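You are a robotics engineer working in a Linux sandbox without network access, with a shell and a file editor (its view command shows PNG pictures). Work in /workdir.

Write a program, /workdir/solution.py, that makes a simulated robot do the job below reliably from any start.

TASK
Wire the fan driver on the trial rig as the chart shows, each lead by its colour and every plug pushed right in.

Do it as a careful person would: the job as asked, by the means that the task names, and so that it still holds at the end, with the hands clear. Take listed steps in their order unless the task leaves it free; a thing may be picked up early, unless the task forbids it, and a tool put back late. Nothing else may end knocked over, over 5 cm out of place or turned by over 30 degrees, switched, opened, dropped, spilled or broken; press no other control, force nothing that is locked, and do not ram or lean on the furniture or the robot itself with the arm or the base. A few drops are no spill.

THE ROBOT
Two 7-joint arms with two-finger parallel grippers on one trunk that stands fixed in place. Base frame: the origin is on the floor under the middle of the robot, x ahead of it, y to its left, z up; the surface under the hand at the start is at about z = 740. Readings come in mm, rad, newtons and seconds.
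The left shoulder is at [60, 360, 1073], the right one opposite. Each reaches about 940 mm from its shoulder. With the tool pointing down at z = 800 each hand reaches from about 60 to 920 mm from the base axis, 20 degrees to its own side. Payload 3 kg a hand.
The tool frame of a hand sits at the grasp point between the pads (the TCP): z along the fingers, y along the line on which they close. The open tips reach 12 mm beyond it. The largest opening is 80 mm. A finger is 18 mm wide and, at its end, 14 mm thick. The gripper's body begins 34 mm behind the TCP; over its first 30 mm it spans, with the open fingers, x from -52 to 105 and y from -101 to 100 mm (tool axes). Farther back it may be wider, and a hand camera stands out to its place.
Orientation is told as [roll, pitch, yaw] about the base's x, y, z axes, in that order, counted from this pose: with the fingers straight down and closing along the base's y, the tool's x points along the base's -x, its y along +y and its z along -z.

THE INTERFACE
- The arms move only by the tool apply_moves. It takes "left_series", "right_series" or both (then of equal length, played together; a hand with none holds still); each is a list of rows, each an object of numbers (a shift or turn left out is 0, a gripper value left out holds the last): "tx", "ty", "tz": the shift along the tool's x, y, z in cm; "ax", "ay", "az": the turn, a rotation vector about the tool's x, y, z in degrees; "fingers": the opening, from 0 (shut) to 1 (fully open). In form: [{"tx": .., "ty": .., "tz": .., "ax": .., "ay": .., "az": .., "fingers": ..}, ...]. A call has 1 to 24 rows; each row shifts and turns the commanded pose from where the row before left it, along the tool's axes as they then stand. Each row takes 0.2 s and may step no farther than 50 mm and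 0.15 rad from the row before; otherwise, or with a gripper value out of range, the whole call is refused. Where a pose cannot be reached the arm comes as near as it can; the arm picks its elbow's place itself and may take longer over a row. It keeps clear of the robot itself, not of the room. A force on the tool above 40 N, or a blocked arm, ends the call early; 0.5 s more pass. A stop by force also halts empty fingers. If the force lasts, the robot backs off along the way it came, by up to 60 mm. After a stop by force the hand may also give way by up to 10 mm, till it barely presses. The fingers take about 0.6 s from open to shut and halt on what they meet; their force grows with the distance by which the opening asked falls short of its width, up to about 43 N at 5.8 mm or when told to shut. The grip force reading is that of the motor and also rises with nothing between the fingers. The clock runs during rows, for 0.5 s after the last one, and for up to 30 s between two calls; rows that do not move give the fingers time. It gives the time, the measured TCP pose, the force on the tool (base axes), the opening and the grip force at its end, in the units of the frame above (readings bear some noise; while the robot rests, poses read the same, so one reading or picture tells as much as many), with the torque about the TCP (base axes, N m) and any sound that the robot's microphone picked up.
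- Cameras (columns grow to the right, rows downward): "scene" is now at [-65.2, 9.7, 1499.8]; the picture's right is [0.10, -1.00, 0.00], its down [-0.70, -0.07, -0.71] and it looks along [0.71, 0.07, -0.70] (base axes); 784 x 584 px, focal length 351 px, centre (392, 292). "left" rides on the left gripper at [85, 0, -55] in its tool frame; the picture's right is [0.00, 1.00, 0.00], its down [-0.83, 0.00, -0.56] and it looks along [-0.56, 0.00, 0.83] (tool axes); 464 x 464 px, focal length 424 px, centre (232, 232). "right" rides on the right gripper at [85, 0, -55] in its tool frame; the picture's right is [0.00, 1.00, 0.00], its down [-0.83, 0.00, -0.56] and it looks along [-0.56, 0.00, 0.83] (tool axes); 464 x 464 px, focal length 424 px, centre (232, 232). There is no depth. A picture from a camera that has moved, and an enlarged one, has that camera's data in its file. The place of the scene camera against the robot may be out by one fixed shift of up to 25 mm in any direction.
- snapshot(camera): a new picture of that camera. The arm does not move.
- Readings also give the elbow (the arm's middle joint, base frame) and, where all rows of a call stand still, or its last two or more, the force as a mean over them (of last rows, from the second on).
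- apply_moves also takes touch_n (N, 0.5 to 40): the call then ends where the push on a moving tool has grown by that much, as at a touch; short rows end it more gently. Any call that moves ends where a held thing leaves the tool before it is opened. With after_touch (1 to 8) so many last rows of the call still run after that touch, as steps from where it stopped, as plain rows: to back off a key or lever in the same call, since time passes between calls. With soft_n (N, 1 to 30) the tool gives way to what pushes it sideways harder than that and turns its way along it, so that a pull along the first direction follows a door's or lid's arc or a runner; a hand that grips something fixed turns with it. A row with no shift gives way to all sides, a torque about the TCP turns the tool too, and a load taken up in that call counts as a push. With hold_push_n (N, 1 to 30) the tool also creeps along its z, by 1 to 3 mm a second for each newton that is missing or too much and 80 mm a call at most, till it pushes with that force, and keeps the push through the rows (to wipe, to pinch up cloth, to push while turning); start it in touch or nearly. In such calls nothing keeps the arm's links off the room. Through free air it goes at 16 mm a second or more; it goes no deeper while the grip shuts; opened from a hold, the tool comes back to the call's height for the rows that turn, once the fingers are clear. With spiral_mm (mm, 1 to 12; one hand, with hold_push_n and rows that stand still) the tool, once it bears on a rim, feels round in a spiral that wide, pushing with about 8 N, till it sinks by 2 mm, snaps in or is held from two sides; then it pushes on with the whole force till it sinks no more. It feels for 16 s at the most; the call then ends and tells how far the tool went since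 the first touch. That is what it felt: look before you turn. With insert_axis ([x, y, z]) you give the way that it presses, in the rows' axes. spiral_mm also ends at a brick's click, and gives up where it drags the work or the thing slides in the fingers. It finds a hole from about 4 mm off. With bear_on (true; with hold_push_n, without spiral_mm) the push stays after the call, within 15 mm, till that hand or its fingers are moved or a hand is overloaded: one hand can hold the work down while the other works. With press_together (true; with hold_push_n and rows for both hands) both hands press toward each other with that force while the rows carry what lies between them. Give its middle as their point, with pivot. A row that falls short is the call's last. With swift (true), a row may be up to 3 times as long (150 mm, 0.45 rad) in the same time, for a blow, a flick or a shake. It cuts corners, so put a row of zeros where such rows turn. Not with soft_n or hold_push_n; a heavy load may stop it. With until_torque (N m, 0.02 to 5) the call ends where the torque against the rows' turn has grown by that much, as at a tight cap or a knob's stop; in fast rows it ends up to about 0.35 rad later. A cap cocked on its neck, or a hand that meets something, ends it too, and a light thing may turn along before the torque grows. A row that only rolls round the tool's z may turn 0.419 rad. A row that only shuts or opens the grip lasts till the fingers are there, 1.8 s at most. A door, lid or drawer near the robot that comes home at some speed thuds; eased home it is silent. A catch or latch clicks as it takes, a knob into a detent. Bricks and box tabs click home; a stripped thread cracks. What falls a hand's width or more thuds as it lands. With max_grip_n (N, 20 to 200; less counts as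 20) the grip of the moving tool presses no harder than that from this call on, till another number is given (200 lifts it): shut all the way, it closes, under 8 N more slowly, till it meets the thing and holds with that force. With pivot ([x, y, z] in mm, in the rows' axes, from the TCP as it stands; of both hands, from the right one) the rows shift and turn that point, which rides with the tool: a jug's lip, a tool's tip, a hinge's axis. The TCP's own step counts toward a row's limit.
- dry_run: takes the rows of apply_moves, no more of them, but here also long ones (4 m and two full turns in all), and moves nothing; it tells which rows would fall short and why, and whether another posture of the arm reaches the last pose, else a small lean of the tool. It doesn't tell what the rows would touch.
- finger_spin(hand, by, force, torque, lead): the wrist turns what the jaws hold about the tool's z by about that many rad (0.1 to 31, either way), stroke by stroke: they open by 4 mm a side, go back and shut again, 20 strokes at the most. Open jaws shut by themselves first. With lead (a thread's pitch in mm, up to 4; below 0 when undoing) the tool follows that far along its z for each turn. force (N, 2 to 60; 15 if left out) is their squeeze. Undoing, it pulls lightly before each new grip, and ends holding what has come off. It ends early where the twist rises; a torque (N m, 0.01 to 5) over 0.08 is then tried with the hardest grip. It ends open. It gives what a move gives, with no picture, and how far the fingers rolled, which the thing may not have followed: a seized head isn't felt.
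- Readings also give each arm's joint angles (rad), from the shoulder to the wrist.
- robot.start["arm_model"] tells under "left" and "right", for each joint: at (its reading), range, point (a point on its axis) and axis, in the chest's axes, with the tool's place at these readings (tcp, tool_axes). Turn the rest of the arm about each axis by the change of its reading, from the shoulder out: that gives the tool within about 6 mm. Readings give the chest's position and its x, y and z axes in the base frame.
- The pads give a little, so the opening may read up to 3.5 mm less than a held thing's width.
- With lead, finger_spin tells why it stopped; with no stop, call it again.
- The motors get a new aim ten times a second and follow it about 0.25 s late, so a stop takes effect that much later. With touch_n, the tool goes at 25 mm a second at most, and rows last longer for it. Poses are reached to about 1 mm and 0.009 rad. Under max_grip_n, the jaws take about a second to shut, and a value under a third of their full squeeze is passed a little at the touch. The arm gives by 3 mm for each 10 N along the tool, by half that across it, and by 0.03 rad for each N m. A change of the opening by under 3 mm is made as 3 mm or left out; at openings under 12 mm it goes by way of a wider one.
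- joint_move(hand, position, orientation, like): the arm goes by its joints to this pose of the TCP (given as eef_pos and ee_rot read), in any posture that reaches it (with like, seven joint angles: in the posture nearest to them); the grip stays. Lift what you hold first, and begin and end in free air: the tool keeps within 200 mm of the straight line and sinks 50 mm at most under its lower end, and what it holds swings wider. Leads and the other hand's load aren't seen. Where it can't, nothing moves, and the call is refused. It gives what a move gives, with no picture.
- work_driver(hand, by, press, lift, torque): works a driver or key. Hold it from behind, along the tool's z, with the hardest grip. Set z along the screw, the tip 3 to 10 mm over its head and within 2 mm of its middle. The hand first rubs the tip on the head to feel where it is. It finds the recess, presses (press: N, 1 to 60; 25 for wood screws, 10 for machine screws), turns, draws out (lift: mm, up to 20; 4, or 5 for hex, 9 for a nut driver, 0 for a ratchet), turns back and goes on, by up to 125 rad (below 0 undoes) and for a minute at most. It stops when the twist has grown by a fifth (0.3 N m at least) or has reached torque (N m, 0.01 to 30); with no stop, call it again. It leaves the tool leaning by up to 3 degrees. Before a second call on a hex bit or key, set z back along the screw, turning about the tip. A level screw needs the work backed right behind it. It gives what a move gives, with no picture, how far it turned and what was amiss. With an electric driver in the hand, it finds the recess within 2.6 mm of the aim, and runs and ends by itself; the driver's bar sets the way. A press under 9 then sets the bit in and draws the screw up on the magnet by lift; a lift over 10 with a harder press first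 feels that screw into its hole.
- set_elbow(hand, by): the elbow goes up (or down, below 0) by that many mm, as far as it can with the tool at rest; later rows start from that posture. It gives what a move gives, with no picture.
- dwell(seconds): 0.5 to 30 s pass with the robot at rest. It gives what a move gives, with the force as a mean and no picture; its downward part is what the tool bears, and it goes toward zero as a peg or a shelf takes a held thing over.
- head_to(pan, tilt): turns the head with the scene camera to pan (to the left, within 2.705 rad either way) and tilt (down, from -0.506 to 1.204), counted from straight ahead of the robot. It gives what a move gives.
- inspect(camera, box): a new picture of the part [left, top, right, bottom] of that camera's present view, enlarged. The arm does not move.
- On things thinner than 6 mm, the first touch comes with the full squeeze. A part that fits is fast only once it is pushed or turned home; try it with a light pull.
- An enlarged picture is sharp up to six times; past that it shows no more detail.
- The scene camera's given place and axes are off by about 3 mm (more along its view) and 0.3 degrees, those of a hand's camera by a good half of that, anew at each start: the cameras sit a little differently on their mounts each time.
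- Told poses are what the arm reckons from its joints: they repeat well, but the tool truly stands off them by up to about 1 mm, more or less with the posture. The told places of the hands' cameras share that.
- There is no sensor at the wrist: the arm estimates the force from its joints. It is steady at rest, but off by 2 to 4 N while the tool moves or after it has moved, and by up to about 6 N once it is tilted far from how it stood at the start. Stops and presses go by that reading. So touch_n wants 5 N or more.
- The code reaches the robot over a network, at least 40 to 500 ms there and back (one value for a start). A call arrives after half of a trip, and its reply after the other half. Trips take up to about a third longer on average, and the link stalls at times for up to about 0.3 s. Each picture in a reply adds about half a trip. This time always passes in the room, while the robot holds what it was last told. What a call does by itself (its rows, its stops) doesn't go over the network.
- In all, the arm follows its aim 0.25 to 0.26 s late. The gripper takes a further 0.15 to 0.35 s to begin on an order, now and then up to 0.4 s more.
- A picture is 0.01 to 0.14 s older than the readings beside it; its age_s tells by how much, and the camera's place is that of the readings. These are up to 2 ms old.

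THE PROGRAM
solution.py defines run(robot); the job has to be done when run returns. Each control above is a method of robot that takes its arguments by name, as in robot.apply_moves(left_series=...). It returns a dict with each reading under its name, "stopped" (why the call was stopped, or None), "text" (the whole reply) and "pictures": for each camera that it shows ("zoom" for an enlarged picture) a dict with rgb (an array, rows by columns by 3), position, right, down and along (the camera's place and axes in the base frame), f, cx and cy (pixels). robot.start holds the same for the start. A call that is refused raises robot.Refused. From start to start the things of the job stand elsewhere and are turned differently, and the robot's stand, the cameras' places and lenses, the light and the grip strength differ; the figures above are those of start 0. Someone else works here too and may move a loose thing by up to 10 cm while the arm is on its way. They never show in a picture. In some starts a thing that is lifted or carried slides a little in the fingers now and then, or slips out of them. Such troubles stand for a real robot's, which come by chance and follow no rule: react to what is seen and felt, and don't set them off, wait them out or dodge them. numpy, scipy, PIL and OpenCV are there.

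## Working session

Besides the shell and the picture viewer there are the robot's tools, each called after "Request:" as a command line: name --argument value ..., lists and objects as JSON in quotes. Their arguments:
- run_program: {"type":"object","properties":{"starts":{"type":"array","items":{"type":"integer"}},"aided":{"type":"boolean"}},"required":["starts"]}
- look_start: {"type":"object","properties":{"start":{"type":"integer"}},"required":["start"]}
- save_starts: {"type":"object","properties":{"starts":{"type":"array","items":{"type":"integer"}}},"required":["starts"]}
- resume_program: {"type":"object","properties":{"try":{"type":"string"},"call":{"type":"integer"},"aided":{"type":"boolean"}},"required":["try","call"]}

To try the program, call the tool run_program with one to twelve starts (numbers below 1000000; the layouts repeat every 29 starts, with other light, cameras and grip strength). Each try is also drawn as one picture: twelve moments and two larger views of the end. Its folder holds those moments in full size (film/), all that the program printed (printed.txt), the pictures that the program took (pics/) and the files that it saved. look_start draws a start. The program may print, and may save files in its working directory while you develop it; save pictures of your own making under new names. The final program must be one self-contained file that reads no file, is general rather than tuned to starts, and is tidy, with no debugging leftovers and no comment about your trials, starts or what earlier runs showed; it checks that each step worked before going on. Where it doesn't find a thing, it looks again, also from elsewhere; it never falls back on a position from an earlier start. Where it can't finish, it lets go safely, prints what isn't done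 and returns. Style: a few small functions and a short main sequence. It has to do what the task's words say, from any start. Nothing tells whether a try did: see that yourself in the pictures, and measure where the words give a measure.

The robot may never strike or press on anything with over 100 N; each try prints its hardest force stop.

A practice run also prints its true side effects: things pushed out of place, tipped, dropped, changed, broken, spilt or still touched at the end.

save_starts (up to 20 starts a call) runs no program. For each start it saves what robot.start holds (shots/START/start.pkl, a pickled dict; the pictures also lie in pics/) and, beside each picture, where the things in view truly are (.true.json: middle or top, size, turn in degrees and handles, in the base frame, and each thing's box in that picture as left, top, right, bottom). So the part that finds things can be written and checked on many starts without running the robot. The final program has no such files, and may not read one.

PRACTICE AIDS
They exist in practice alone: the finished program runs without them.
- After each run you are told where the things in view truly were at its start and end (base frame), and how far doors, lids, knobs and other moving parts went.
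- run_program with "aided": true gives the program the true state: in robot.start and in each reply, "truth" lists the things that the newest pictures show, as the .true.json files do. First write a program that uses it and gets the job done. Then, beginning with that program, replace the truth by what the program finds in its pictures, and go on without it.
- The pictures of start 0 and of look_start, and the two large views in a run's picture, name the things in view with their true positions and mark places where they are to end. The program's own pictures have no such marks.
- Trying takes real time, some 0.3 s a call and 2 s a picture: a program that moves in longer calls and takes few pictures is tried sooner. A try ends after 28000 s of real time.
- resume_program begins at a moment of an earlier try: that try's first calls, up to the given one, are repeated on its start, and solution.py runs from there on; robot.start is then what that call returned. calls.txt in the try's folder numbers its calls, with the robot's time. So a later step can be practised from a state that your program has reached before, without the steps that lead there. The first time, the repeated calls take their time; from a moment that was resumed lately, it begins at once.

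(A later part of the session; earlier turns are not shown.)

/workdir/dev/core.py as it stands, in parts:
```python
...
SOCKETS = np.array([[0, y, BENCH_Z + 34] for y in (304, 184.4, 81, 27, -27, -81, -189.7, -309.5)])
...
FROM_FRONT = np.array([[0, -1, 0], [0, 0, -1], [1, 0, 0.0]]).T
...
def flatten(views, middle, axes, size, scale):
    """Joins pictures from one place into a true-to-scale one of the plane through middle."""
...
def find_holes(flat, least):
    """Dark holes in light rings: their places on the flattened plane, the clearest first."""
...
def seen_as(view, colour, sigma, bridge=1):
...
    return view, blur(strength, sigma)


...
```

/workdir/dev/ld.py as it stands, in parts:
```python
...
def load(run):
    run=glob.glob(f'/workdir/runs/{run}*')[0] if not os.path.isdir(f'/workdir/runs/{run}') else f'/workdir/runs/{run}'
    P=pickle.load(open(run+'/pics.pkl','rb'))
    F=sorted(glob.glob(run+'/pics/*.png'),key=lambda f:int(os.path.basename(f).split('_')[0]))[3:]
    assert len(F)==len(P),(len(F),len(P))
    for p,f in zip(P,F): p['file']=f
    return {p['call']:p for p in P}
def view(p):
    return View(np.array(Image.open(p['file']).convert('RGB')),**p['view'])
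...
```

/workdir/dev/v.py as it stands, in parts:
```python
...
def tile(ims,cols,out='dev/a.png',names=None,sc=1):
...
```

```bash
cd /workdir; python3 - <<'E'
import sys; sys.path.insert(0,'dev')
from ld import *
ims=[];names=[]
P=load('013_start3')
for c in (244,624):
    v=view(P[c]); ims+= [v.rgb,(seen_as(v,'green',2.5,55)[1]*255).astype(np.uint8)]; names+=[c,c]
P=load('013_start1')
L=[c for c,p in P.items() if p['tag']=='rig' and p['camera']=='right']
for c in L[:3]+L[-1:]:
    ims.append(view(P[c]).rgb); names.append(c)
tile(ims,4,'dev/b.png',names,.9)
for c in L[:6]+L[-2:]:
    flat=flatten([view(P[c])],SOCKETS[-1],FROM_FRONT,(130,130),4); print(c,P[c]['tool']['right'][:3,3],[h-SOCKETS[-1] for h in find_holes(flat,0.25)],[h-SOCKETS[-1] for h in find_holes(flat,0.12)][:3])
E
```

```text
17 [-104.6 -282.1  838. ] [array([  0. ,  11.3, -17. ]), array([ 0. ,  1.9, 20.6]), array([ 0. ,  9.4, 20.7]), array([  0. , -47.3, -39.5]), array([  0. , -43.1, -37.7]), array([ 0. , 22.9, -2.6]), array([ 0. ,  1.8, -2.4]), array([ 0. , 23.9, 13. ]), array([0. , 5. , 4.6]), array([ 0. , -1.4,  4.6]), array([  0. , -12.3,  20.4]), array([ 0. , 20. , 21.8]), array([  0. , -12.2,  17.6]), array([ 0. , 20.5,  4.6]), array([ 0. , 23.1, 16. ]), array([0. , 3.4, 0.6]), array([0. , 0.1, 0.4]), array([ 0. , 16.6, 13.4]), array([ 0. , 16.9, 16. ]), array([ 0. , 13.9,  4.7]), array([ 0. , 20. , 14.6]), array([ 0. , -6. , 15.2]), array([ 0. , 12.5,  1. ]), array([ 0. , 12.1, -1.4]), array([ 0. , 34.2, 12.2])] [array([  0. , -45.3, -38.6]), array([  0. ,  11.3, -17. ]), array([ 0. ,  1.9, 20.6])]
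20 [-104.9 -338.1  838.9] [array([  0. , -37.7,   0.8]), array([  0. ,  21.3, -17.6]), array([ 0. , 11.7, 20.2]), array([ 0. , 19.2, 20.2]), array([ 0. , 11.6, -2.9]), array([  0. , -42. , -39.9]), array([ 0. , 33.8, 12.5]), array([0. , 8.5, 4.1]), array([ 0. , 32.7, -3.2]), array([ 0. , 14.9,  4. ]), array([ 0. , -2.4, 19.9]), array([ 0. , 29.8, 21.3]), array([ 0. , -2.4, 17.1]), array([  0. , -38.1, -38.2]), array([ 0. , 33. , 15.4]), array([ 0. , 30.4,  4. ]), array([ 0. , 26.7, 15.4]), array([ 0. , 26.4, 12.9]), array([ 0. , 23.7,  4.1]), array([ 0., 10.,  0.]), array([ 0. ,  3.8, 14.7]), array([ 0. , 13.3,  0. ]), array([ 0. , 15.5, 12.1]), array([ 0. , 22.4,  0.5])] [array([  0. , -37.7,   0.9]), array([  0. ,  21.3, -17.5]), array([ 0. , 11.7, 20.1])]
23 [-105.1 -267.8  838.2] [array([  0. ,   8.9, -16.8]), array([  0. , -46.2, -38.4]), array([ 0. , -0.4, 20.9]), array([ 0. ,  7. , 20.9]), array([ 0. , -0.5, -2.1]), array([ 0. , 20.6, -2.4]), array([ 0. , 21.6, 13.1]), array([0. , 2.7, 4.6]), array([ 0. , -3.8,  4.8]), array([  0. , -14.6,  20.5]), array([ 0. , 17.7, 22. ]), array([  0. , -14.5,  17.8]), array([ 0. , 14.6, 16.1]), array([ 0. , 18.2,  4.7]), array([ 0. , 20.8, 16.1]), array([ 0. , 14.2, 13.5]), array([0. , 1.1, 0.6]), array([ 0. , -2.2,  0.6]), array([ 0. , -8.5, 15.4]), array([ 0. , 10.3,  1.3]), array([ 0. , 10. , -1.3]), array([ 0. , 11.6,  4.9]), array([ 0. ,  3.2, 12.9]), array([ 0. , 17.8, 14.8]), array([ 0. , 32. , 12.2])] [array([  0. ,   8.9, -16.8]), array([  0. , -46.4, -38.5]), array([ 0. , -0.4, 20.8])]
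26 [-104.4 -350.6  838.5] [array([  0. ,  23.6, -17.6]), array([  0. , -41. ,   0.7]), array([ 0. , 21.5, 20.3]), array([ 0. , 14. , 20.3]), array([  0. , -40.8, -39.8]), array([ 0. , 13.9, -2.8]), array([ 0. , 10.7,  4. ]), array([ 0. , 35. , -3.1]), array([ 0. , 17.1,  4.1]), array([ 0. , -0.2, 19.9]), array([ 0. , -0.1, 17.2]), array([ 0. , 32.7,  4.1]), array([ 0. , 29. , 15.4]), array([ 0. , 28.7, 13. ]), array([ 0. , 26. ,  4.2]), array([ 0. ,  6. , 14.8]), array([ 0. , 12.2,  0.1]), array([  0. , -37. , -38.1]), array([ 0. , 15.6,  0. ]), array([ 0. , 24.8,  0.7]), array([ 0. , 17.8, 12.4])] [array([  0. ,  23.6, -17.6]), array([  0. , -41. ,   0.8]), array([ 0. , 14. , 20.2])]
29 [-104.  -292.5  838.2] [array([  0. ,  13.2, -17.1]), array([ 0. , 11.3, 20.5]), array([ 0. ,  3.9, 20.5]), array([  0. , -46. , -39.5]), array([  0. , -42. , -37.8]), array([ 0. ,  3.7, -2.5]), array([ 0. , 24.8, -2.7]), array([0. , 7. , 4.4]), array([ 0. , 25.9, 12.8]), array([0. , 0.5, 4.5]), array([  0. , -10.3,  20.2]), array([ 0. , 22. , 21.7]), array([  0. , -10.3,  17.5]), array([ 0. , 22.5,  4.4]), array([ 0. , 25. , 15.9]), array([ 0. , 18.8, 15.8]), array([ 0. , 18.5, 13.2]), array([0. , 5.4, 0.3]), array([0. , 2.1, 0.4]), array([ 0. , 15.8,  4.7]), array([ 0. , 14.2, -1.5]), array([ 0. , -4.1, 15.1]), array([ 0. , 22. , 14.5]), array([ 0. , 14.5,  1. ]), array([ 0. ,  7.5, 12.3]), array([ 0. , 36.2, 12. ])] [array([  0. ,  13.2, -17.1]), array([  0. , -44.2, -38.7]), array([ 0. , 11.3, 20.4])]
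32 [-104.1 -324.3  838.2] [array([  0. , -35.9,   1. ]), array([  0. ,  18.6, -17.3]), array([  0. , -43.5, -39.7]), array([ 0. , 16.6, 20.5]), array([ 0. ,  9.1, 20.4]), array([ 0. ,  9. , -2.7]), array([ 0. , 31.1, 12.6]), array([ 0. , 30.1, -3. ]), array([0. , 5.8, 4.2]), array([ 0. , 12.2,  4.2]), array([ 0. , 27.2, 21.5]), array([ 0. , -5.1, 20. ]), array([  0. , -39.6, -38. ]), array([ 0. , -5. , 17.3]), array([ 0. , 30.3, 15.6]), array([ 0. , 24.1, 15.5]), array([ 0. , 27.7,  4.2]), array([0. , 7.3, 0.2]), array([ 0. , 23.7, 13. ]), array([ 0. ,  1. , 14.9]), array([ 0. , 21.1,  4.3]), array([ 0. , 10.6,  0.1]), array([ 0. , 12.8, 12.4]), array([ 0. , 19.8,  0.8]), array([ 0. , 19.3, -1.8]), array([ 0. , 41.5, 11.8])] [array([  0. , -35.9,   1.1]), array([  0. ,  18.6, -17.3]), array([  0. , -43.5, -39.7])]
116 [-105.2 -282.4  837.9] [array([  0. ,  11.6, -16.9]), array([  0. , -44.4, -38.2]), array([ 0. ,  9.8, 20.8]), array([ 0. ,  2.3, 20.7]), array([ 0. ,  2.2, -2.3]), array([ 0. , 23.2, -2.6]), array([ 0. , 24.3, 13.1]), array([0. , 5.4, 4.6]), array([ 0. , -1.1,  4.8]), array([  0. , -11.9,  20.5]), array([ 0. , 20.4, 21.9]), array([  0. , -11.8,  17.7]), array([ 0. , 20.9,  4.6]), array([0. , 3.9, 0.5]), array([ 0. , 23.5, 16. ]), array([ 0. , 17.2, 16. ]), array([ 0. , 16.9, 13.5]), array([0. , 0.5, 0.6]), array([ 0. ,  6. , 12.8]), array([ 0. , 12.6, -1.3]), array([ 0. , 14.3,  4.9]), array([ 0. , 13.1,  1.2]), array([ 0. , -5.5, 15.3]), array([ 0. , 22. , 20.5])] [array([  0. ,  11.6, -16.8]), array([  0. , -44.6, -38.3]), array([ 0. ,  9.8, 20.7])]
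119 [-105.5 -338.8  838.4] [array([  0. ,  21.3, -17.3]), array([  0. , -38.2,   0.5]), array([ 0. , 19.2, 20.5]), array([  0. , -42. , -39.5]), array([ 0. , 11.7, 20.5]), array([ 0. , 11.6, -2.6]), array([ 0. , 33.7, 12.7]), array([ 0. , 14.8,  4.2]), array([0. , 8.4, 4.3]), array([ 0. , 32.7, -2.9]), array([ 0. , -2.4, 20.1]), array([ 0. , -2.4, 17.4]), array([ 0. , 29.8, 21.5]), array([ 0. , 30.3,  4.3]), array([ 0. , 26.7, 15.7]), array([ 0. , 32.8, 15.7]), array([0. , 9.9, 0.2]), array([ 0. , 23.7,  4.4]), array([  0. , -38.2, -37.8]), array([ 0. , 26.4, 13.2]), array([ 0. , 13.3,  0.2]), array([ 0. ,  3.7, 14.9]), array([ 0. , 15.5, 12.4]), array([ 0. , 29.8, 14.4]), array([ 0. , 22.4,  0.8]), array([ 0. , 31.2, 19.8])] [array([  0. ,  21.3, -17.3]), array([  0. , -38.2,   0.7]), array([ 0. , 19.2, 20.4])]
```

View /workdir/dev/b.png

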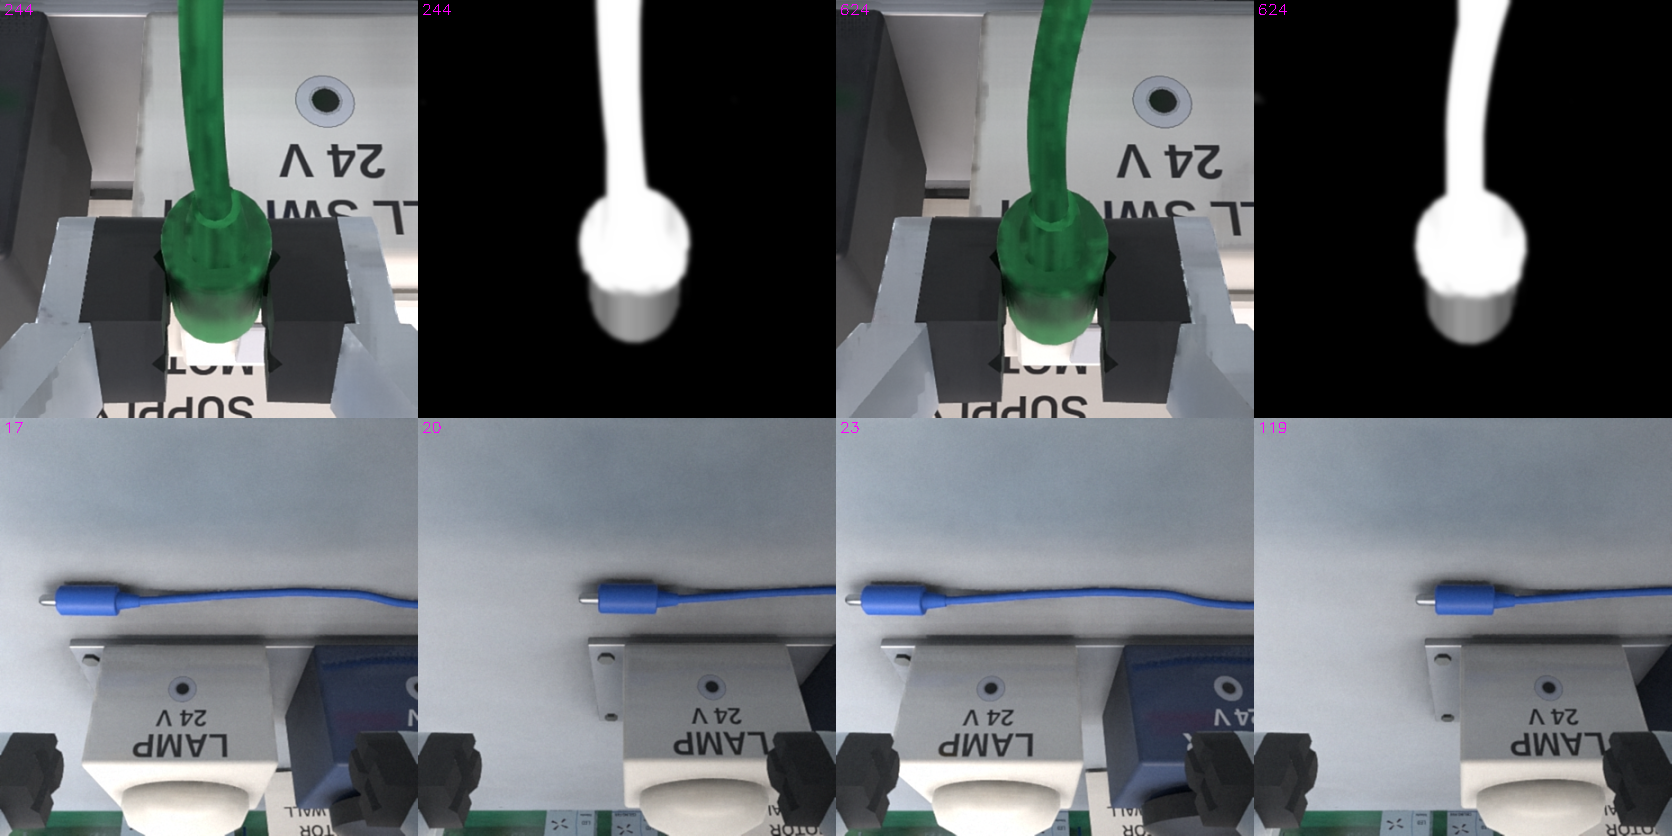

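```bash
cd /workdir && cat dev/core.py | sed -n 1,330p
```

```text
"""Wires the fan driver on the trial rig: four coloured leads, eight plugs, as the chart shows.

Lengths are in mm and angles in degrees. Places are given in the rig's frame: x runs into
its front (0 on the face), y to the left from the driver's middle, z up from the floor.
Poses are 4 x 4 matrices; a plug's x axis runs from its boot to its pin.
"""
from collections import Counter, namedtuple
from contextlib import suppress
from itertools import permutations

import cv2
import numpy as np
from numpy.linalg import inv, norm
from scipy.ndimage import map_coordinates
from scipy.optimize import minimize
from scipy.spatial.transform import Rotation

BENCH_Z, BENCH_FRONT = 740.0, -305.0
LYING_Z, TRAVEL_Z = BENCH_Z + 7, BENCH_Z + 98
SOCKETS = np.array([[0, y, BENCH_Z + 34] for y in (304, 184.4, 81, 27, -27, -81, -189.7, -309.5)])
BARREL_RADIUS, HALF_BARREL = 7.0, 13.0
HUES = {'red': 2, 'yellow': 47, 'green': 132, 'blue': 223}
PARK = {'left': (450, 490, 1060), 'right': (450, -490, 1060)}
FROM_ABOVE = np.array([[0, -1, 0], [-1, 0, 0], [0, 0, -1.0]]).T
FROM_FRONT = np.array([[0, -1, 0], [0, 0, -1], [1, 0, 0.0]]).T
FINGER_BOX = [112, 224, 352, 464]

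Plug = namedtuple('Plug', 'colour pose')
Grip = namedtuple('Grip', 'pose opening gap force')
Bench = namedtuple('Bench', 'loose fitted cables')
Job = namedtuple('Job', 'hand plug grip socket')


# ---------------------------------------------------------------- geometry

def pose(place, yaw=0.0, pitch=0.0):
    matrix = np.eye(4)
    matrix[:3, :3] = Rotation.from_euler('ZY', [yaw, pitch], degrees=True).as_matrix()
    matrix[:3, 3] = place
    return matrix


def tool_pose(place, yaw=0.0, tilt=20.0):
    """The fingers point down, leaning forward by tilt."""
    return pose(place, yaw, -tilt) @ np.diag([-1.0, 1, -1, 1])


def apply(matrix, points):
    return np.asarray(points) @ matrix[:3, :3].T + matrix[:3, 3]


def yaw_of(matrix):
    return np.degrees(np.arctan2(matrix[1, 0], matrix[0, 0]))


def apart(one, other):
    return norm(one[:3, 3] - other[:3, 3])


def raised(tool):
    return pose([0, 0, TRAVEL_Z - tool[2, 3]]) @ tool


def backed(tool, by):
    return tool @ pose([0, 0, -by])


def seat(socket):
    """The pose of a plug that is pushed right into the socket at this place."""
    return pose(socket - [HALF_BARREL, 0, 0])


def meet(origins, rays):
    """The point nearest to all lines, and how far it is off the worst of them."""
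    across = [np.eye(3) - np.outer(ray, ray) / (ray @ ray) for ray in rays]
    point = np.linalg.solve(sum(across), sum(a @ o for a, o in zip(across, origins)))
    return point, max(norm(a @ (point - o)) for a, o in zip(across, origins))


# A plug goes in held by the sides of its barrel. Where there is no room for that, it is
# first taken by the two ends of the barrel and laid down somewhere better.
SIDE_GRIP = Grip(tool_pose([-5, 0, 8.5]), 25, (11.5, 14.5), 200)
END_GRIPS = [Grip(tool_pose([0, 0, 0], side + skew, tilt) @ pose([-3, 0, -16]), 48, (23, 46), 20)
             for skew in (0, 8, -8, 16, -16, 24, -24) for tilt in (20, 28) for side in (90, -90)]


# ---------------------------------------------------------------- the robot

class View:
    """A picture with its pinhole camera; a flattened one also has a scale in px per mm."""

    def __init__(self, rgb, position, axes, f, centre, scale=None):
        self.rgb, self.position, self.axes = rgb, position, axes
        self.f, self.centre, self.scale = f, centre, scale

    def project(self, points):
        local = (np.asarray(points) - self.position) @ self.axes
        return self.centre + self.f * local[..., :2] / np.maximum(local[..., 2:], 1e-3)

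    def ray(self, pixels):
        return (np.asarray(pixels) - self.centre) / self.f @ self.axes[:, :2].T + self.axes[:, 2]

    def point(self, pixels):
        return self.position + self.ray(pixels) * self.f / self.scale


class Robot:
    """The robot's controls and readings in the rig's frame."""

    def __init__(self, robot):
        self.robot, self.reply = robot, robot.start
        self.frame, self.scene_shift, self.scene = np.eye(4), np.zeros(3), None
        self.aims, self.postures = {hand: self.tool(hand) for hand in PARK}, {}

    def tool(self, hand):
        tool = pose(self.reply[hand + '_eef_pos'])
        tool[:3, :3] = Rotation.from_euler('xyz', self.reply[hand + '_ee_rot']).as_matrix()
        return inv(self.frame) @ tool @ tool_pose([0, 0, 0], tilt=0)

    def aim(self, hand):
        return inv(self.frame) @ self.aims[hand]

    def force(self, hand):
        return self.reply[hand + '_wrist_force'] @ self.frame[:3, :3]

    def holds(self, hand, grip):
        return grip.gap[0] < self.reply[hand + '_finger_gap'] < grip.gap[1]

    def rows(self, hand, goals, step, turn):
        rows, start = [], self.aim(hand)
        for goal in goals:
            change = inv(start) @ goal
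            spin = Rotation.from_matrix(change[:3, :3]).as_rotvec(degrees=True)
            count = int(max(norm(change[:3, 3]) / step, norm(spin) / turn)) + 1
            for k in range(count):
                shift = Rotation.from_rotvec(-spin * k / count, degrees=True).apply(change[:3, 3])
                values = np.r_[shift / 10, spin] / count
                rows.append(dict(zip(('tx', 'ty', 'tz', 'ax', 'ay', 'az'), values.tolist())))
            start = goal
        return rows

    def move(self, hand, *goals, step=45, opening=None, **options):
        """Goes through the poses in straight lines; False if it was stopped or fell short."""
        rows = self.rows(hand, goals, step, 8)
        if opening is not None:
            rows[0]['fingers'] = opening / 80
        for k in range(0, len(rows), 24):
            self.reply = self.robot.apply_moves(**{hand + '_series': rows[k:k + 24]}, **options)
            if self.reply['stopped']:
                break
        short = apart(self.tool(hand), goals[-1]) > 5 and norm(self.force(hand)) < 7
        failed = bool(self.reply['stopped']) or short
        self.aims[hand] = self.frame @ (self.tool(hand) if failed else goals[-1])
        return not failed

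    def nudge(self, hand, shift, **options):
        return self.move(hand, pose(shift) @ self.aim(hand), **options)

    def settle(self):
        self.reply = self.robot.dwell(seconds=0.5)

    def reaches(self, hand, *goals):
        rows = self.rows(hand, goals, 250, 45)
        return 'fall short' not in self.robot.dry_run(**{hand + '_series': rows})['text']

    def fingers(self, hand, opening, **options):
        rows = [{'fingers': opening / 80}]
        self.reply = self.robot.apply_moves(**{hand + '_series': rows}, **options)
        if self.reply['stopped']:
            self.aims[hand] = self.frame @ self.tool(hand)

    def park(self, hand):
        """Takes the hand, and an elbow that has wandered, out of the scene camera's way."""
        self.move(hand, inv(self.frame) @ tool_pose(PARK[hand], tilt=0))
        now = self.reply[hand + '_elbow'], self.reply[hand + '_joint angles']
        elbow, joints = self.postures.setdefault(hand, now)
        if norm(np.subtract(now[0], elbow)) > 60:
            with suppress(self.robot.Refused):
                self.reply = self.robot.joint_move(hand=hand, position=list(PARK[hand]),
                                                   orientation=[0, 0, 0], like=list(joints))
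                self.aims[hand] = tool_pose(PARK[hand], tilt=0)

    def look(self, camera, box=None):
        if camera != 'scene':
            self.settle()
        if box is None:
            picture = self.robot.snapshot(camera=camera)['pictures'][camera]
        else:
            picture = self.robot.inspect(camera=camera, box=box)['pictures']['zoom']
        position = picture['position'] + self.scene_shift * (camera == 'scene')
        axes = np.array([picture['right'], picture['down'], picture['along']]).T
        return View(picture['rgb'], apply(inv(self.frame), position), self.frame[:3, :3].T @ axes,
                    picture['f'], np.array([picture['cx'], picture['cy']]) - 0.5)

    def turn_head(self, pan, tilt):
        self.reply = self.robot.head_to(pan=pan, tilt=tilt)
        self.scene = self.look('scene'), self.frame

    def zoom(self, xs, ys, zs):
        """An enlarged scene picture of that block of space."""
        view, frame = self.scene
        corners = [(x, y, z) for x in xs for y in ys for z in zs]
        pixels = view.project(apply(inv(frame) @ self.frame, corners) - self.scene_shift)
        pixels = np.clip(pixels, 0, view.rgb.shape[1::-1])
        return self.look('scene', [int(v) for v in (*pixels.min(0), *pixels.max(0))])

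    def bench_views(self):
        return [self.zoom((-330, 50), (y - 225, y + 225), (BENCH_Z,)) for y in (-420, 0, 420)]


# ---------------------------------------------------------------- pictures

def flatten(views, middle, axes, size, scale):
    """Joins pictures from one place into a true-to-scale one of the plane through middle."""
    offset = (np.asarray(middle) - views[0].position) @ axes
    shape = np.multiply(size, scale).astype(int)
    flat = View(np.zeros((*shape[::-1], 3), np.uint8), views[0].position, axes, offset[2] * scale,
                shape / 2 - offset[:2] * scale, scale)
    points, best = flat.point(np.dstack(np.meshgrid(*map(np.arange, shape)))), 0
    for view in views:
        pixels = view.project(points).astype(np.float32)
        margin = np.minimum(pixels, np.subtract(view.rgb.shape[1::-1], 1) - pixels).min(2)
        flat.rgb[margin > best] = cv2.remap(view.rgb, pixels, None, cv2.INTER_LINEAR)[margin > best]
        best = np.maximum(best, margin)
    return flat


def blur(image, sigma):
    return cv2.GaussianBlur(image.astype(np.float32), (0, 0), sigma)


def sample(image, pixels):
    return map_coordinates(image, [pixels[..., 1], pixels[..., 0]], order=1)


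def colour_maps(rgb):
    """How surely, from 0 to 1, each pixel has each lead's colour."""
    hue, saturation, value = cv2.split(cv2.cvtColor(blur(rgb, 0.7) / 255, cv2.COLOR_RGB2HSV))
    strength = np.clip((saturation - 0.15) / 0.45, 0, 1) * np.clip(saturation * value / 0.08 - 0.5, 0, 1)
    return {colour: strength * (abs((hue - middle + 180) % 360 - 180) < 22)
            for colour, middle in HUES.items()}


def colour_masks(rgb):
    return {colour: strength > 0.45 for colour, strength in colour_maps(rgb).items()}


def find_holes(flat, least):
    """Dark holes in light rings: their places on the flattened plane, the clearest first."""
    grey = np.log(blur(flat.rgb.mean(2), 0.5 * flat.scale + 0.3) + 25)
    around = [cv2.warpAffine(grey, np.c_[np.eye(2), 4.6 * flat.scale * np.r_[np.cos(a), np.sin(a)]],
                             grey.shape[::-1]) for a in np.arange(8) * np.pi / 4]
    depth = np.min(around, 0) - grey
    count, labels = cv2.connectedComponents((depth > least).astype(np.uint8))
    holes = []
    for label in range(1, count):
        rows, columns = np.nonzero(labels == label)
        weights = depth[rows, columns] - least
        holes.append((weights.sum(), flat.point(weights @ np.c_[columns, rows] / weights.sum())))
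    return [place for _, place in sorted(holes, key=lambda hole: -hole[0])]


def find_sockets(flat):
    """The eight holes that are spaced like the rig's sockets, or None."""
    holes = np.array(find_holes(flat, 0.12))
    length = SOCKETS[0, 1] - SOCKETS[-1, 1]
    best, sockets = 25, None
    for left, right in permutations(holes, 2):
        if left[1] > right[1] and abs(norm(left - right) / length - 1) < 0.06:
            expected = right + np.outer(SOCKETS[:, 1] - SOCKETS[-1, 1], left - right) / length
            misses = norm(expected[:, None] - holes, axis=2)
            if np.minimum(misses.min(1), 8).sum() < best:
                best = np.minimum(misses.min(1), 8).sum()
                sockets = np.where(misses.min(1)[:, None] < 4, holes[misses.argmin(1)], expected)
    return sockets


def read_wiring(view):
    """The colours of the eight wires where they leave the chart's boxes, from left to right."""
    flat = flatten([view], (180, 0, BENCH_Z + 230), FROM_FRONT, (900, 360), 1)
    labels = sum(k * mask for k, mask in enumerate(colour_masks(flat.rgb).values(), 1))
    votes = Counter()
    for slope in np.arange(-0.3, 0.3, 0.02):
        shear = np.array([[1, 0, 0], [slope, 1, -450 * slope]])
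        for row in cv2.warpAffine(labels.astype(np.uint8), shear, (900, 360), flags=cv2.INTER_NEAREST):
            edges = np.flatnonzero(np.diff(row, prepend=0, append=0))
            wires = [row[a] for a, b in zip(edges, edges[1:]) if row[a] and 2 <= b - a <= 10]
            for k in range(len(wires) - 7):
                if sorted(wires[k:k + 8]) == [1, 1, 2, 2, 3, 3, 4, 4]:
                    votes[tuple(list(HUES)[wire - 1] for wire in wires[k:k + 8])] += 1
    ranked = votes.most_common(2) + [(None, 0)] * 2
    return ranked[0][0] if ranked[0][1] >= 2 * ranked[1][1] + 10 else None


def match(view, mask, plug_pose):
    """How well a plug in this pose explains the mask: up to 1 for its outline, 0.3 for its boot."""
    turn = np.arange(16) * np.pi / 8
    rims = [np.c_[np.full(16, x), BARREL_RADIUS * np.cos(turn), BARREL_RADIUS * np.sin(turn)]
            for x in (-HALF_BARREL, HALF_BARREL)]
    hull = cv2.convexHull(view.project(apply(plug_pose, np.vstack(rims))).astype(np.float32))[:, 0]
    hull = np.vstack([hull, hull[:1]])
    along = np.r_[0, np.cumsum(norm(np.diff(hull, axis=0), axis=1))]
    outline = np.c_[tuple(np.interp(np.arange(64) / 64 * along[-1], along, c) for c in hull.T)]
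    outward = np.multiply.outer([0.03, 0.07, 0.13, 0.22, 0.35], outline - outline.mean(0))
    boot = view.project(apply(plug_pose, [(x, y, 0) for x in (-17, -20, -23) for y in (-2, 2)]))
    contrast = sample(mask, outline - outward) - sample(mask, outline + outward)
    return contrast.mean() + 0.3 * sample(mask, boot).mean()


def fit_plug(seen, guess, free):
    """Fits the free ones of x, y, z, yaw and pitch to (view, map) pairs: the pose, its match."""
    def posed(values):
        change = np.zeros(5)
        change[list(free)] = values
        return guess @ pose(change[:3], *3 * change[3:])

    def misfit(values):
        return -np.mean([match(view, mask, posed(values)) for view, mask in seen])

    values = np.zeros(len(free))
    for size in (2.5, 0.8):
        simplex = values + size * np.eye(len(free) + 1, len(free), -1)
        values = minimize(misfit, values, method='Nelder-Mead',
                          options=dict(initial_simplex=simplex, xatol=0.05, fatol=1e-3)).x
    return posed(values), -misfit(values)


def best_fit(seen, guesses, free):
    return max((fit_plug(seen, guess, free) for guess in guesses), key=lambda fit: fit[1])
```

```bash
cd /workdir && cat dev/core.py | sed -n 331,760p
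```

```text
def find_leads(flat):
    """Loose plugs, the clearest first, and each lead's points in a picture of the bench top."""
    plugs, cables = [], {}
    pixels = np.dstack(np.meshgrid(*map(np.arange, flat.rgb.shape[1::-1])))
    x = flat.point(pixels)[..., 0]
    square = np.ones((int(34 * flat.scale) | 1,) * 2, np.uint8)
    for colour, mask in colour_masks(flat.rgb).items():
        wide = cv2.dilate(cv2.morphologyEx(mask.astype(np.uint8), cv2.MORPH_OPEN, square), square)
        mask = mask & (x < -2) & (x > BENCH_FRONT) & (wide == 0)
        rays = flat.ray(pixels[mask][::int(4 * flat.scale ** 2)])
        cables[colour] = flat.position + rays * (flat.position[2] - BENCH_Z - 2)
        density, seen = blur(mask, 5 * flat.scale), [(flat, blur(mask, 0.6 * flat.scale))]
        for _ in range(4):
            _, peak, _, pixel = cv2.minMaxLoc(density)
            if peak < 0.55:
                break
            guesses = sorted((pose(flat.point(pixel), yaw) for yaw in range(0, 360, 20)),
                             key=lambda guess: -match(*seen[0], guess))
            opposite = guesses[0] @ pose([0, 0, 0], 180)
            found, score = best_fit(seen, (*guesses[:2], opposite), (0, 1, 3))
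            if score > 0.65:
                plugs.append((score, Plug(colour, found)))
            cv2.circle(density, pixel, int(25 * flat.scale), 0, -1)
    return [plug for _, plug in sorted(plugs, key=lambda found: -found[0])], cables


def seen_as(view, colour, sigma, bridge=1):
    """The view with its map of one colour; bridge closes glare and shade across a barrel."""
    strength = cv2.morphologyEx(colour_maps(view.rgb)[colour], cv2.MORPH_CLOSE, np.ones((bridge, 1), np.uint8))
    return view, blur(strength, sigma)


# ---------------------------------------------------------------- finding things

def sight_socket(robot, hand, socket, within, box=None):
    """Looks at a socket from both sides: its place and the last picture, or None."""
    origins, rays = [], []
    distance = 50 + within
    for side in (28, -28, 42, -42, 16, -16):
        if not robot.move(hand, tool_pose([-distance, socket[1] + side, TRAVEL_Z]), step=30):
            return None
        view = robot.look(hand, box)
        flat = flatten([view], socket, FROM_FRONT, (2 * within + 20,) * 2, 4)
        leads = blur(sum(colour_masks(flat.rgb).values()), 3 * flat.scale)
        for hole in find_holes(flat, 0.25):
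            if norm(hole - socket) < within and sample(leads, flat.project([hole]))[0] < 0.1:
                origins.append(view.position)
                rays.append(hole - view.position)
                break
        if len(rays) >= 2:
            place, miss = meet(origins, rays)
            if miss < 0.7 and norm(place - socket) < within:
                return place, view
    return None


def rig_frame(left, right):
    """The frame in which the two outer sockets lie at these places."""
    frame = pose((left + right) / 2 * [1, 1, 0], np.degrees(np.arctan2(*(right - left)[:2] * [1, -1])))
    return frame @ pose([0, -SOCKETS[[0, -1], 1].mean(), 0])


def locate_rig(robot):
    """Finds the rig with the scene camera, then exactly with the hands, and trues up the former."""
    for pan, ahead in ((0, 860), (0.25, 860), (-0.25, 860), (0, 660), (0, 1000)):
        robot.frame = pose([ahead, 400 * pan, 0])
        robot.turn_head(pan, 0.85)
        flat = flatten(robot.bench_views(), (-140, 0, SOCKETS[0, 2]), FROM_ABOVE, (1260, 340), 1)
        rough = find_sockets(flat)
        if rough is None:
            continue
        rough, camera = apply(robot.frame, rough), apply(robot.frame, flat.position)
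        robot.frame = rig_frame(rough[0], rough[-1])
        ends = []
        for hand, socket in (('left', SOCKETS[0]), ('right', SOCKETS[-1])):
            ends.append(sight_socket(robot, hand, socket, 55))
            robot.park(hand)
        if all(ends):
            robot.frame = robot.frame @ rig_frame(ends[0][0], ends[1][0])
            robot.scene_shift = meet(apply(robot.frame, SOCKETS), rough - camera)[0] - camera
            return True
    return False


def read_chart(robot):
    """The colour that each socket takes, from left to right, or None."""
    for y in (0, 120, -120):
        wiring = read_wiring(robot.zoom((180,), (y - 330, y + 330), (BENCH_Z + 70, BENCH_Z + 380)))
        if wiring:
            return wiring
    for hand, y in (('left', 60), ('right', -60)):
        robot.move(hand, tool_pose([-170, y, BENCH_Z + 330], tilt=40))
        wiring = read_wiring(robot.look(hand))
        robot.park(hand)
        if wiring:
            return wiring
    return None


def fitted_plugs(views, wiring):
    """The plugs that stand in their sockets, by socket number."""
    fitted = {}
    for k, colour in enumerate(wiring):
        home = seat(SOCKETS[k])
        flat = flatten(views, home[:3, 3], FROM_ABOVE, (80, 100), 2)
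        found, score = fit_plug([seen_as(flat, colour, 1.2)], home, (0, 1))
        if score > 0.6 and abs(found[1, 3] - home[1, 3]) < 3 and apart(found, home) < 10:
            fitted[k] = Plug(colour, found)
    return fitted


def looks_at_bench(robot):
    """Pictures of the bench: from the scene camera, then, as long as asked for, from the hands."""
    yield robot.bench_views()
    for hand, side in (('left', 1), ('right', -1)):
        views = []
        for y in (480, 280, 80):
            robot.move(hand, tool_pose([-110, side * y, BENCH_Z + 280], tilt=-15))
            views.append([robot.look(hand)])
        robot.park(hand)
        yield from views


def survey(robot, wiring):
    """Where all plugs and leads are."""
    fitted, plugs, cables = {}, [], {}
    for views in looks_at_bench(robot):
        fitted = fitted_plugs(views, wiring) | fitted
        found, points = find_leads(flatten(views, (-150, 0, LYING_Z), FROM_ABOVE, (1260, 340), 1))
        for new in found:
            if all(apart(new.pose, old.pose) > 20 for old in plugs if old.colour == new.colour):
                plugs.append(new)
        cables = cables or points
        wanted = Counter(colour for k, colour in enumerate(wiring) if k not in fitted)
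        loose = [p for colour in HUES for p in [p for p in plugs if p.colour == colour][:wanted[colour]]]
        if len(loose) + len(fitted) == len(wiring):
            break
    return Bench(loose, fitted, cables)


# ---------------------------------------------------------------- planning

def clearance(tool, opening, balls):
    """The least distance between the hand and obstacles given as rows of x, y, z, radius."""
    half = opening / 2
    parts = np.array([[(-21, 0, -100), (21, 101, -34)],             # body
                      [(-52, 0, -80), (-20, 22, -41)],              # block
                      [(70, 0, -74), (106, 17, -44)],               # camera
                      [(-10, half, -34), (10, half + 24, -14)],     # knuckles
                      [(-9, half, -14), (9, half + 14, 12)]])       # finger ends
    local = apply(inv(tool), balls[:, :3])[:, None]
    local[..., 1] = abs(local[..., 1])
    outside = np.maximum(parts[:, 0] - local, local - parts[:, 1])
    distance = norm(np.maximum(outside, 0), axis=2) + np.minimum(outside.max(2), 0)
    return (distance.min(1) - balls[:, 3]).min(initial=99)


def rig_balls():
    """The rig's front, its top and the taller parts behind the front."""
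    profile = [(0, z) for z in range(10, 74, 7)] + [(10, 73)] + [(20, z) for z in range(73, 120, 7)]
    return np.array([(x, y, BENCH_Z + z, 0) for x, z in profile for y in range(-360, 361, 8)], float)


def plug_balls(plugs):
    balls = np.array([(-20, 0, 0, 4), (-7, 0, 0, 8), (0, 0, 0, 8), (7, 0, 0, 8), (18, 0, 0, 3)], float)
    return np.vstack([balls[:0]] + [np.c_[apply(plug.pose, balls[:, :3]), balls[:, 3]] for plug in plugs])


def hard_things(bench, plug):
    others = [other for other in (*bench.loose, *bench.fitted.values()) if other is not plug]
    return np.vstack([rig_balls(), plug_balls(others)])


def other_leads(cables, plug):
    points = np.vstack([cables[colour] for colour in cables if colour != plug.colour])
    return np.c_[points, np.ones(len(points))]


def other_end(bench, plug):
    return next((other for other in (*bench.loose, *bench.fitted.values())
                 if other.colour == plug.colour and other is not plug), plug)


def socket_for(bench, plug, wiring):
    """A lead's left plug goes into its left socket."""
    free = [k for k, colour in enumerate(wiring) if colour == plug.colour and k not in bench.fitted]
    return free[0] if plug.pose[1, 3] > other_end(bench, plug).pose[1, 3] else free[-1]


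def hands_for(y):
    return ('left', 'right') if y > 0 else ('right', 'left')


def insertion(robot, plug, socket):
    """The job of putting this plug straight into the socket, if a hand can do it."""
    take, put = plug.pose @ SIDE_GRIP.pose, seat(SOCKETS[socket]) @ SIDE_GRIP.pose
    for hand in hands_for(apply(robot.frame @ plug.pose, [100, 0, 0])[1]):
        if robot.reaches(hand, raised(take), take, raised(put), pose([12, 0, 0]) @ put):
            return Job(hand, plug, SIDE_GRIP, socket)
    return None


def relocation(robot, bench, plug, skip):
    """The job of taking this plug by its ends, if a hand can do it; skip varies the grip."""
    hard, jobs = hard_things(bench, plug), []
    for grip in END_GRIPS:
        take = plug.pose @ grip.pose
        if abs(yaw_of(take @ tool_pose([0, 0, 0], tilt=0))) < 115 and clearance(take, grip.opening, hard) > 2:
            hand = next((hand for hand in hands_for(apply(robot.frame, take[:3, 3])[1])
                         if robot.reaches(hand, raised(take), take)), None)
            jobs += [Job(hand, plug, grip, None)] if hand else []
        if len(jobs) > skip:
            break
    return jobs[-1] if jobs else None


def next_job(robot, bench, wiring, tries):
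    """Plugs too near the rig are moved first; then the inner ones go in before the outer ones."""
    for socket, plug in bench.fitted.items():
        if apart(plug.pose, seat(SOCKETS[socket])) > 2.5 and tries[socket, 'press'] < 2:
            tries[socket, 'press'] += 1
            return insertion(robot, plug, socket)
    choices = []
    for plug in bench.loose:
        socket, take = socket_for(bench, plug, wiring), plug.pose @ SIDE_GRIP.pose
        far_end = other_end(bench, plug).pose
        drag = max(0, apart(seat(SOCKETS[socket]), far_end) - apart(plug.pose, far_end))
        cost = abs(plug.pose[1, 3]) + 2 * drag
        inserts, moves = tries[socket, 'insert'], tries[socket, 'move']
        cramped = clearance(take, SIDE_GRIP.opening, rig_balls()) < 4
        choices.append((cost + 400 * (moves - inserts / 2) + (-800 if cramped else 400), 'move', plug, socket))
        if not cramped and clearance(take, SIDE_GRIP.opening, hard_things(bench, plug)) > 2:
            tangled = clearance(take, SIDE_GRIP.opening, other_leads(bench.cables, plug)) < 1
            choices.append((cost + 300 * inserts + 1100 * tangled, 'insert', plug, socket))
    for _, kind, plug, socket in sorted(choices, key=lambda choice: choice[0]):
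        job = (insertion(robot, plug, socket) if kind == 'insert'
               else relocation(robot, bench, plug, tries[socket, kind] % 4))
        if job:
            tries[socket, kind] += 1
            return job
    return None


def free_spots(bench, plug):
    """Places to lay the plug down where it can be taken by its sides, the best first."""
    far_end, leads = other_end(bench, plug).pose, other_leads(bench.cables, plug)
    hard, spots = hard_things(bench, plug), []
    span = apart(plug.pose, far_end)
    for x in np.arange(-125, BENCH_FRONT + 45, -15):
        for y in plug.pose[1, 3] + np.arange(-180, 181, 20):
            spot = pose([x, y, LYING_Z], 85 if y > far_end[1, 3] else -85)
            room = min(norm(leads[:, :3] - spot[:3, 3], axis=1).min(initial=99) - 35,
                       clearance(spot @ SIDE_GRIP.pose, SIDE_GRIP.opening, hard) - 5, 20)
            stretch = apart(spot, far_end) - span
            cost = 0.3 * apart(spot, plug.pose) + 4 * max(stretch + 10, 0) + 0.3 * abs(stretch) - 8 * room
            spots.append((cost + 300 * (abs(y) > 520), spot))
    return [spot for _, spot in sorted(spots, key=lambda spot: spot[0])]


# ---------------------------------------------------------------- handling

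def look_closely(robot, job):
    """Measures the plug from two heights on the way down; None if it is no longer there."""
    hand, (colour, guess), grip = job.hand, job.plug, job.grip
    robot.move(hand, raised(guess @ grip.pose), opening=grip.opening)
    high = robot.look(hand)
    high = seen_as(flatten([high], guess[:3, 3], FROM_ABOVE, (120, 120), 3), colour, 1.5)
    guess, score = fit_plug([high], guess, (0, 1, 3))
    if score < 0.6 or apart(guess, job.plug.pose) > 15:
        return None
    robot.move(hand, backed(guess @ grip.pose, 45))
    found, score = fit_plug([high, seen_as(robot.look(hand), colour, 1.5)], guess, (0, 1, 2, 3))
    if score < 0.6 or apart(found, guess) > 12:
        return None
    return found if found[2, 3] > guess[2, 3] + 3 else guess


def take(robot, job):
    """Closes the hand on the plug; if that fails the hand lets go and comes back up."""
    hand, grip = job.hand, job.grip
    found = look_closely(robot, job)
    if found is not None:
        goal = found @ grip.pose
        robot.move(hand, backed(goal, 20))
        robot.move(hand, goal, step=3, touch_n=8)
        if apart(robot.tool(hand), goal) < 4:
            robot.fingers(hand, 0, max_grip_n=grip.force)
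            if robot.holds(hand, grip):
                return True
    let_go(robot, job)
    return False


def let_go(robot, job):
    robot.fingers(job.hand, job.grip.opening)
    clear = backed(robot.tool(job.hand), 45)
    robot.move(job.hand, clear, raised(clear))


def lift(robot, job):
    clear = backed(robot.tool(job.hand), 40)
    return robot.move(job.hand, clear, raised(clear), step=15) and robot.holds(job.hand, job.grip)


def lay_down(robot, job, bench):
    hand, grip = job.hand, job.grip
    for spot in (*free_spots(bench, job.plug)[:30], job.plug.pose):
        goal = spot @ grip.pose
        if robot.holds(hand, grip) and robot.reaches(hand, raised(goal), goal):
            if robot.move(hand, raised(goal), pose([0, 0, 20]) @ goal, step=20):
                robot.move(hand, pose([0, 0, 1]) @ goal, step=3, touch_n=8)
            return


def push_home(robot, hand):
    """Pushes straight in, step by step, with a firm force; draws back if the plug does not click."""
    start, rest = robot.tool(hand), robot.force(hand)[0]
    pushed, load, clicked = 0, 0, False
    while pushed < 32 and load < (24 if clicked else 30):
        step = np.clip((32 - load) / 3.2, 1, 3)
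        if not robot.nudge(hand, [step, 0, 0]):
            return False
        pushed, load = pushed + step, rest - robot.force(hand)[0]
        clicked = clicked or 'snap' in str(robot.reply.get('heard'))
    sunk = robot.tool(hand)[0, 3] - start[0, 3]
    robot.nudge(hand, [(sunk if clicked else 0) - pushed, 0, 0], step=4)
    return clicked


def plug_in(robot, job):
    """Measures the socket and the plug in the hand, lines them up and pushes the plug home."""
    hand = job.hand
    for _ in range(3):
        sighted = sight_socket(robot, hand, SOCKETS[job.socket], 8, FINGER_BOX)
        if sighted is None or not robot.holds(hand, job.grip):
            return False
        place, view = sighted
        tool = robot.tool(hand)
        guesses = [tool @ inv(job.grip.pose) @ pose([0, 0, z], 0, pitch)
                   for z in (-2, 1) for pitch in (-8, 0, 8)]
        held, score = best_fit([seen_as(view, job.plug.colour, 2.5, bridge=55)], guesses, (0, 1, 2, 4))
        goal = seat(place) @ inv(held) @ tool
        if score < 0.7 or abs(held[2, 0]) > 0.2 or clearance(goal, 13, rig_balls()) < 1:
            return False
        robot.move(hand, pose([-24, 0, 0]) @ goal, step=15)
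        for distance in (19, 14):
            robot.settle()
            robot.nudge(hand, goal[:3, 3] - [distance, 0, 0] - robot.tool(hand)[:3, 3])
        if push_home(robot, hand):
            return True
        robot.move(hand, pose([-35, 0, 0]) @ goal, step=10)
    return False


def do_job(robot, job, bench):
    if not take(robot, job):
        return
    if job.socket in bench.fitted:
        push_home(robot, job.hand)
    elif lift(robot, job) and (job.socket is None or not plug_in(robot, job)):
        lay_down(robot, job, bench)
    let_go(robot, job)


def run(robot):
    robot = Robot(robot)
    for hand in PARK:
        robot.park(hand)
    if not locate_rig(robot):
        print('Not done: the trial rig was not found.')
        return
    wiring = read_chart(robot)
    if wiring is None:
        print('Not done: the chart could not be read.')
        return
    tries = Counter()
    bench = survey(robot, wiring)
    while sum(tries.values()) < 40 and (job := next_job(robot, bench, wiring, tries)):
        do_job(robot, job, bench)
        robot.park(job.hand)
        bench = survey(robot, wiring)
    for k, colour in enumerate(wiring):
        if k not in bench.fitted or apart(bench.fitted[k].pose, seat(SOCKETS[k])) > 2.5:
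            print(f'Not done: the {colour} plug is not home in socket {k + 1} from the left.')
```

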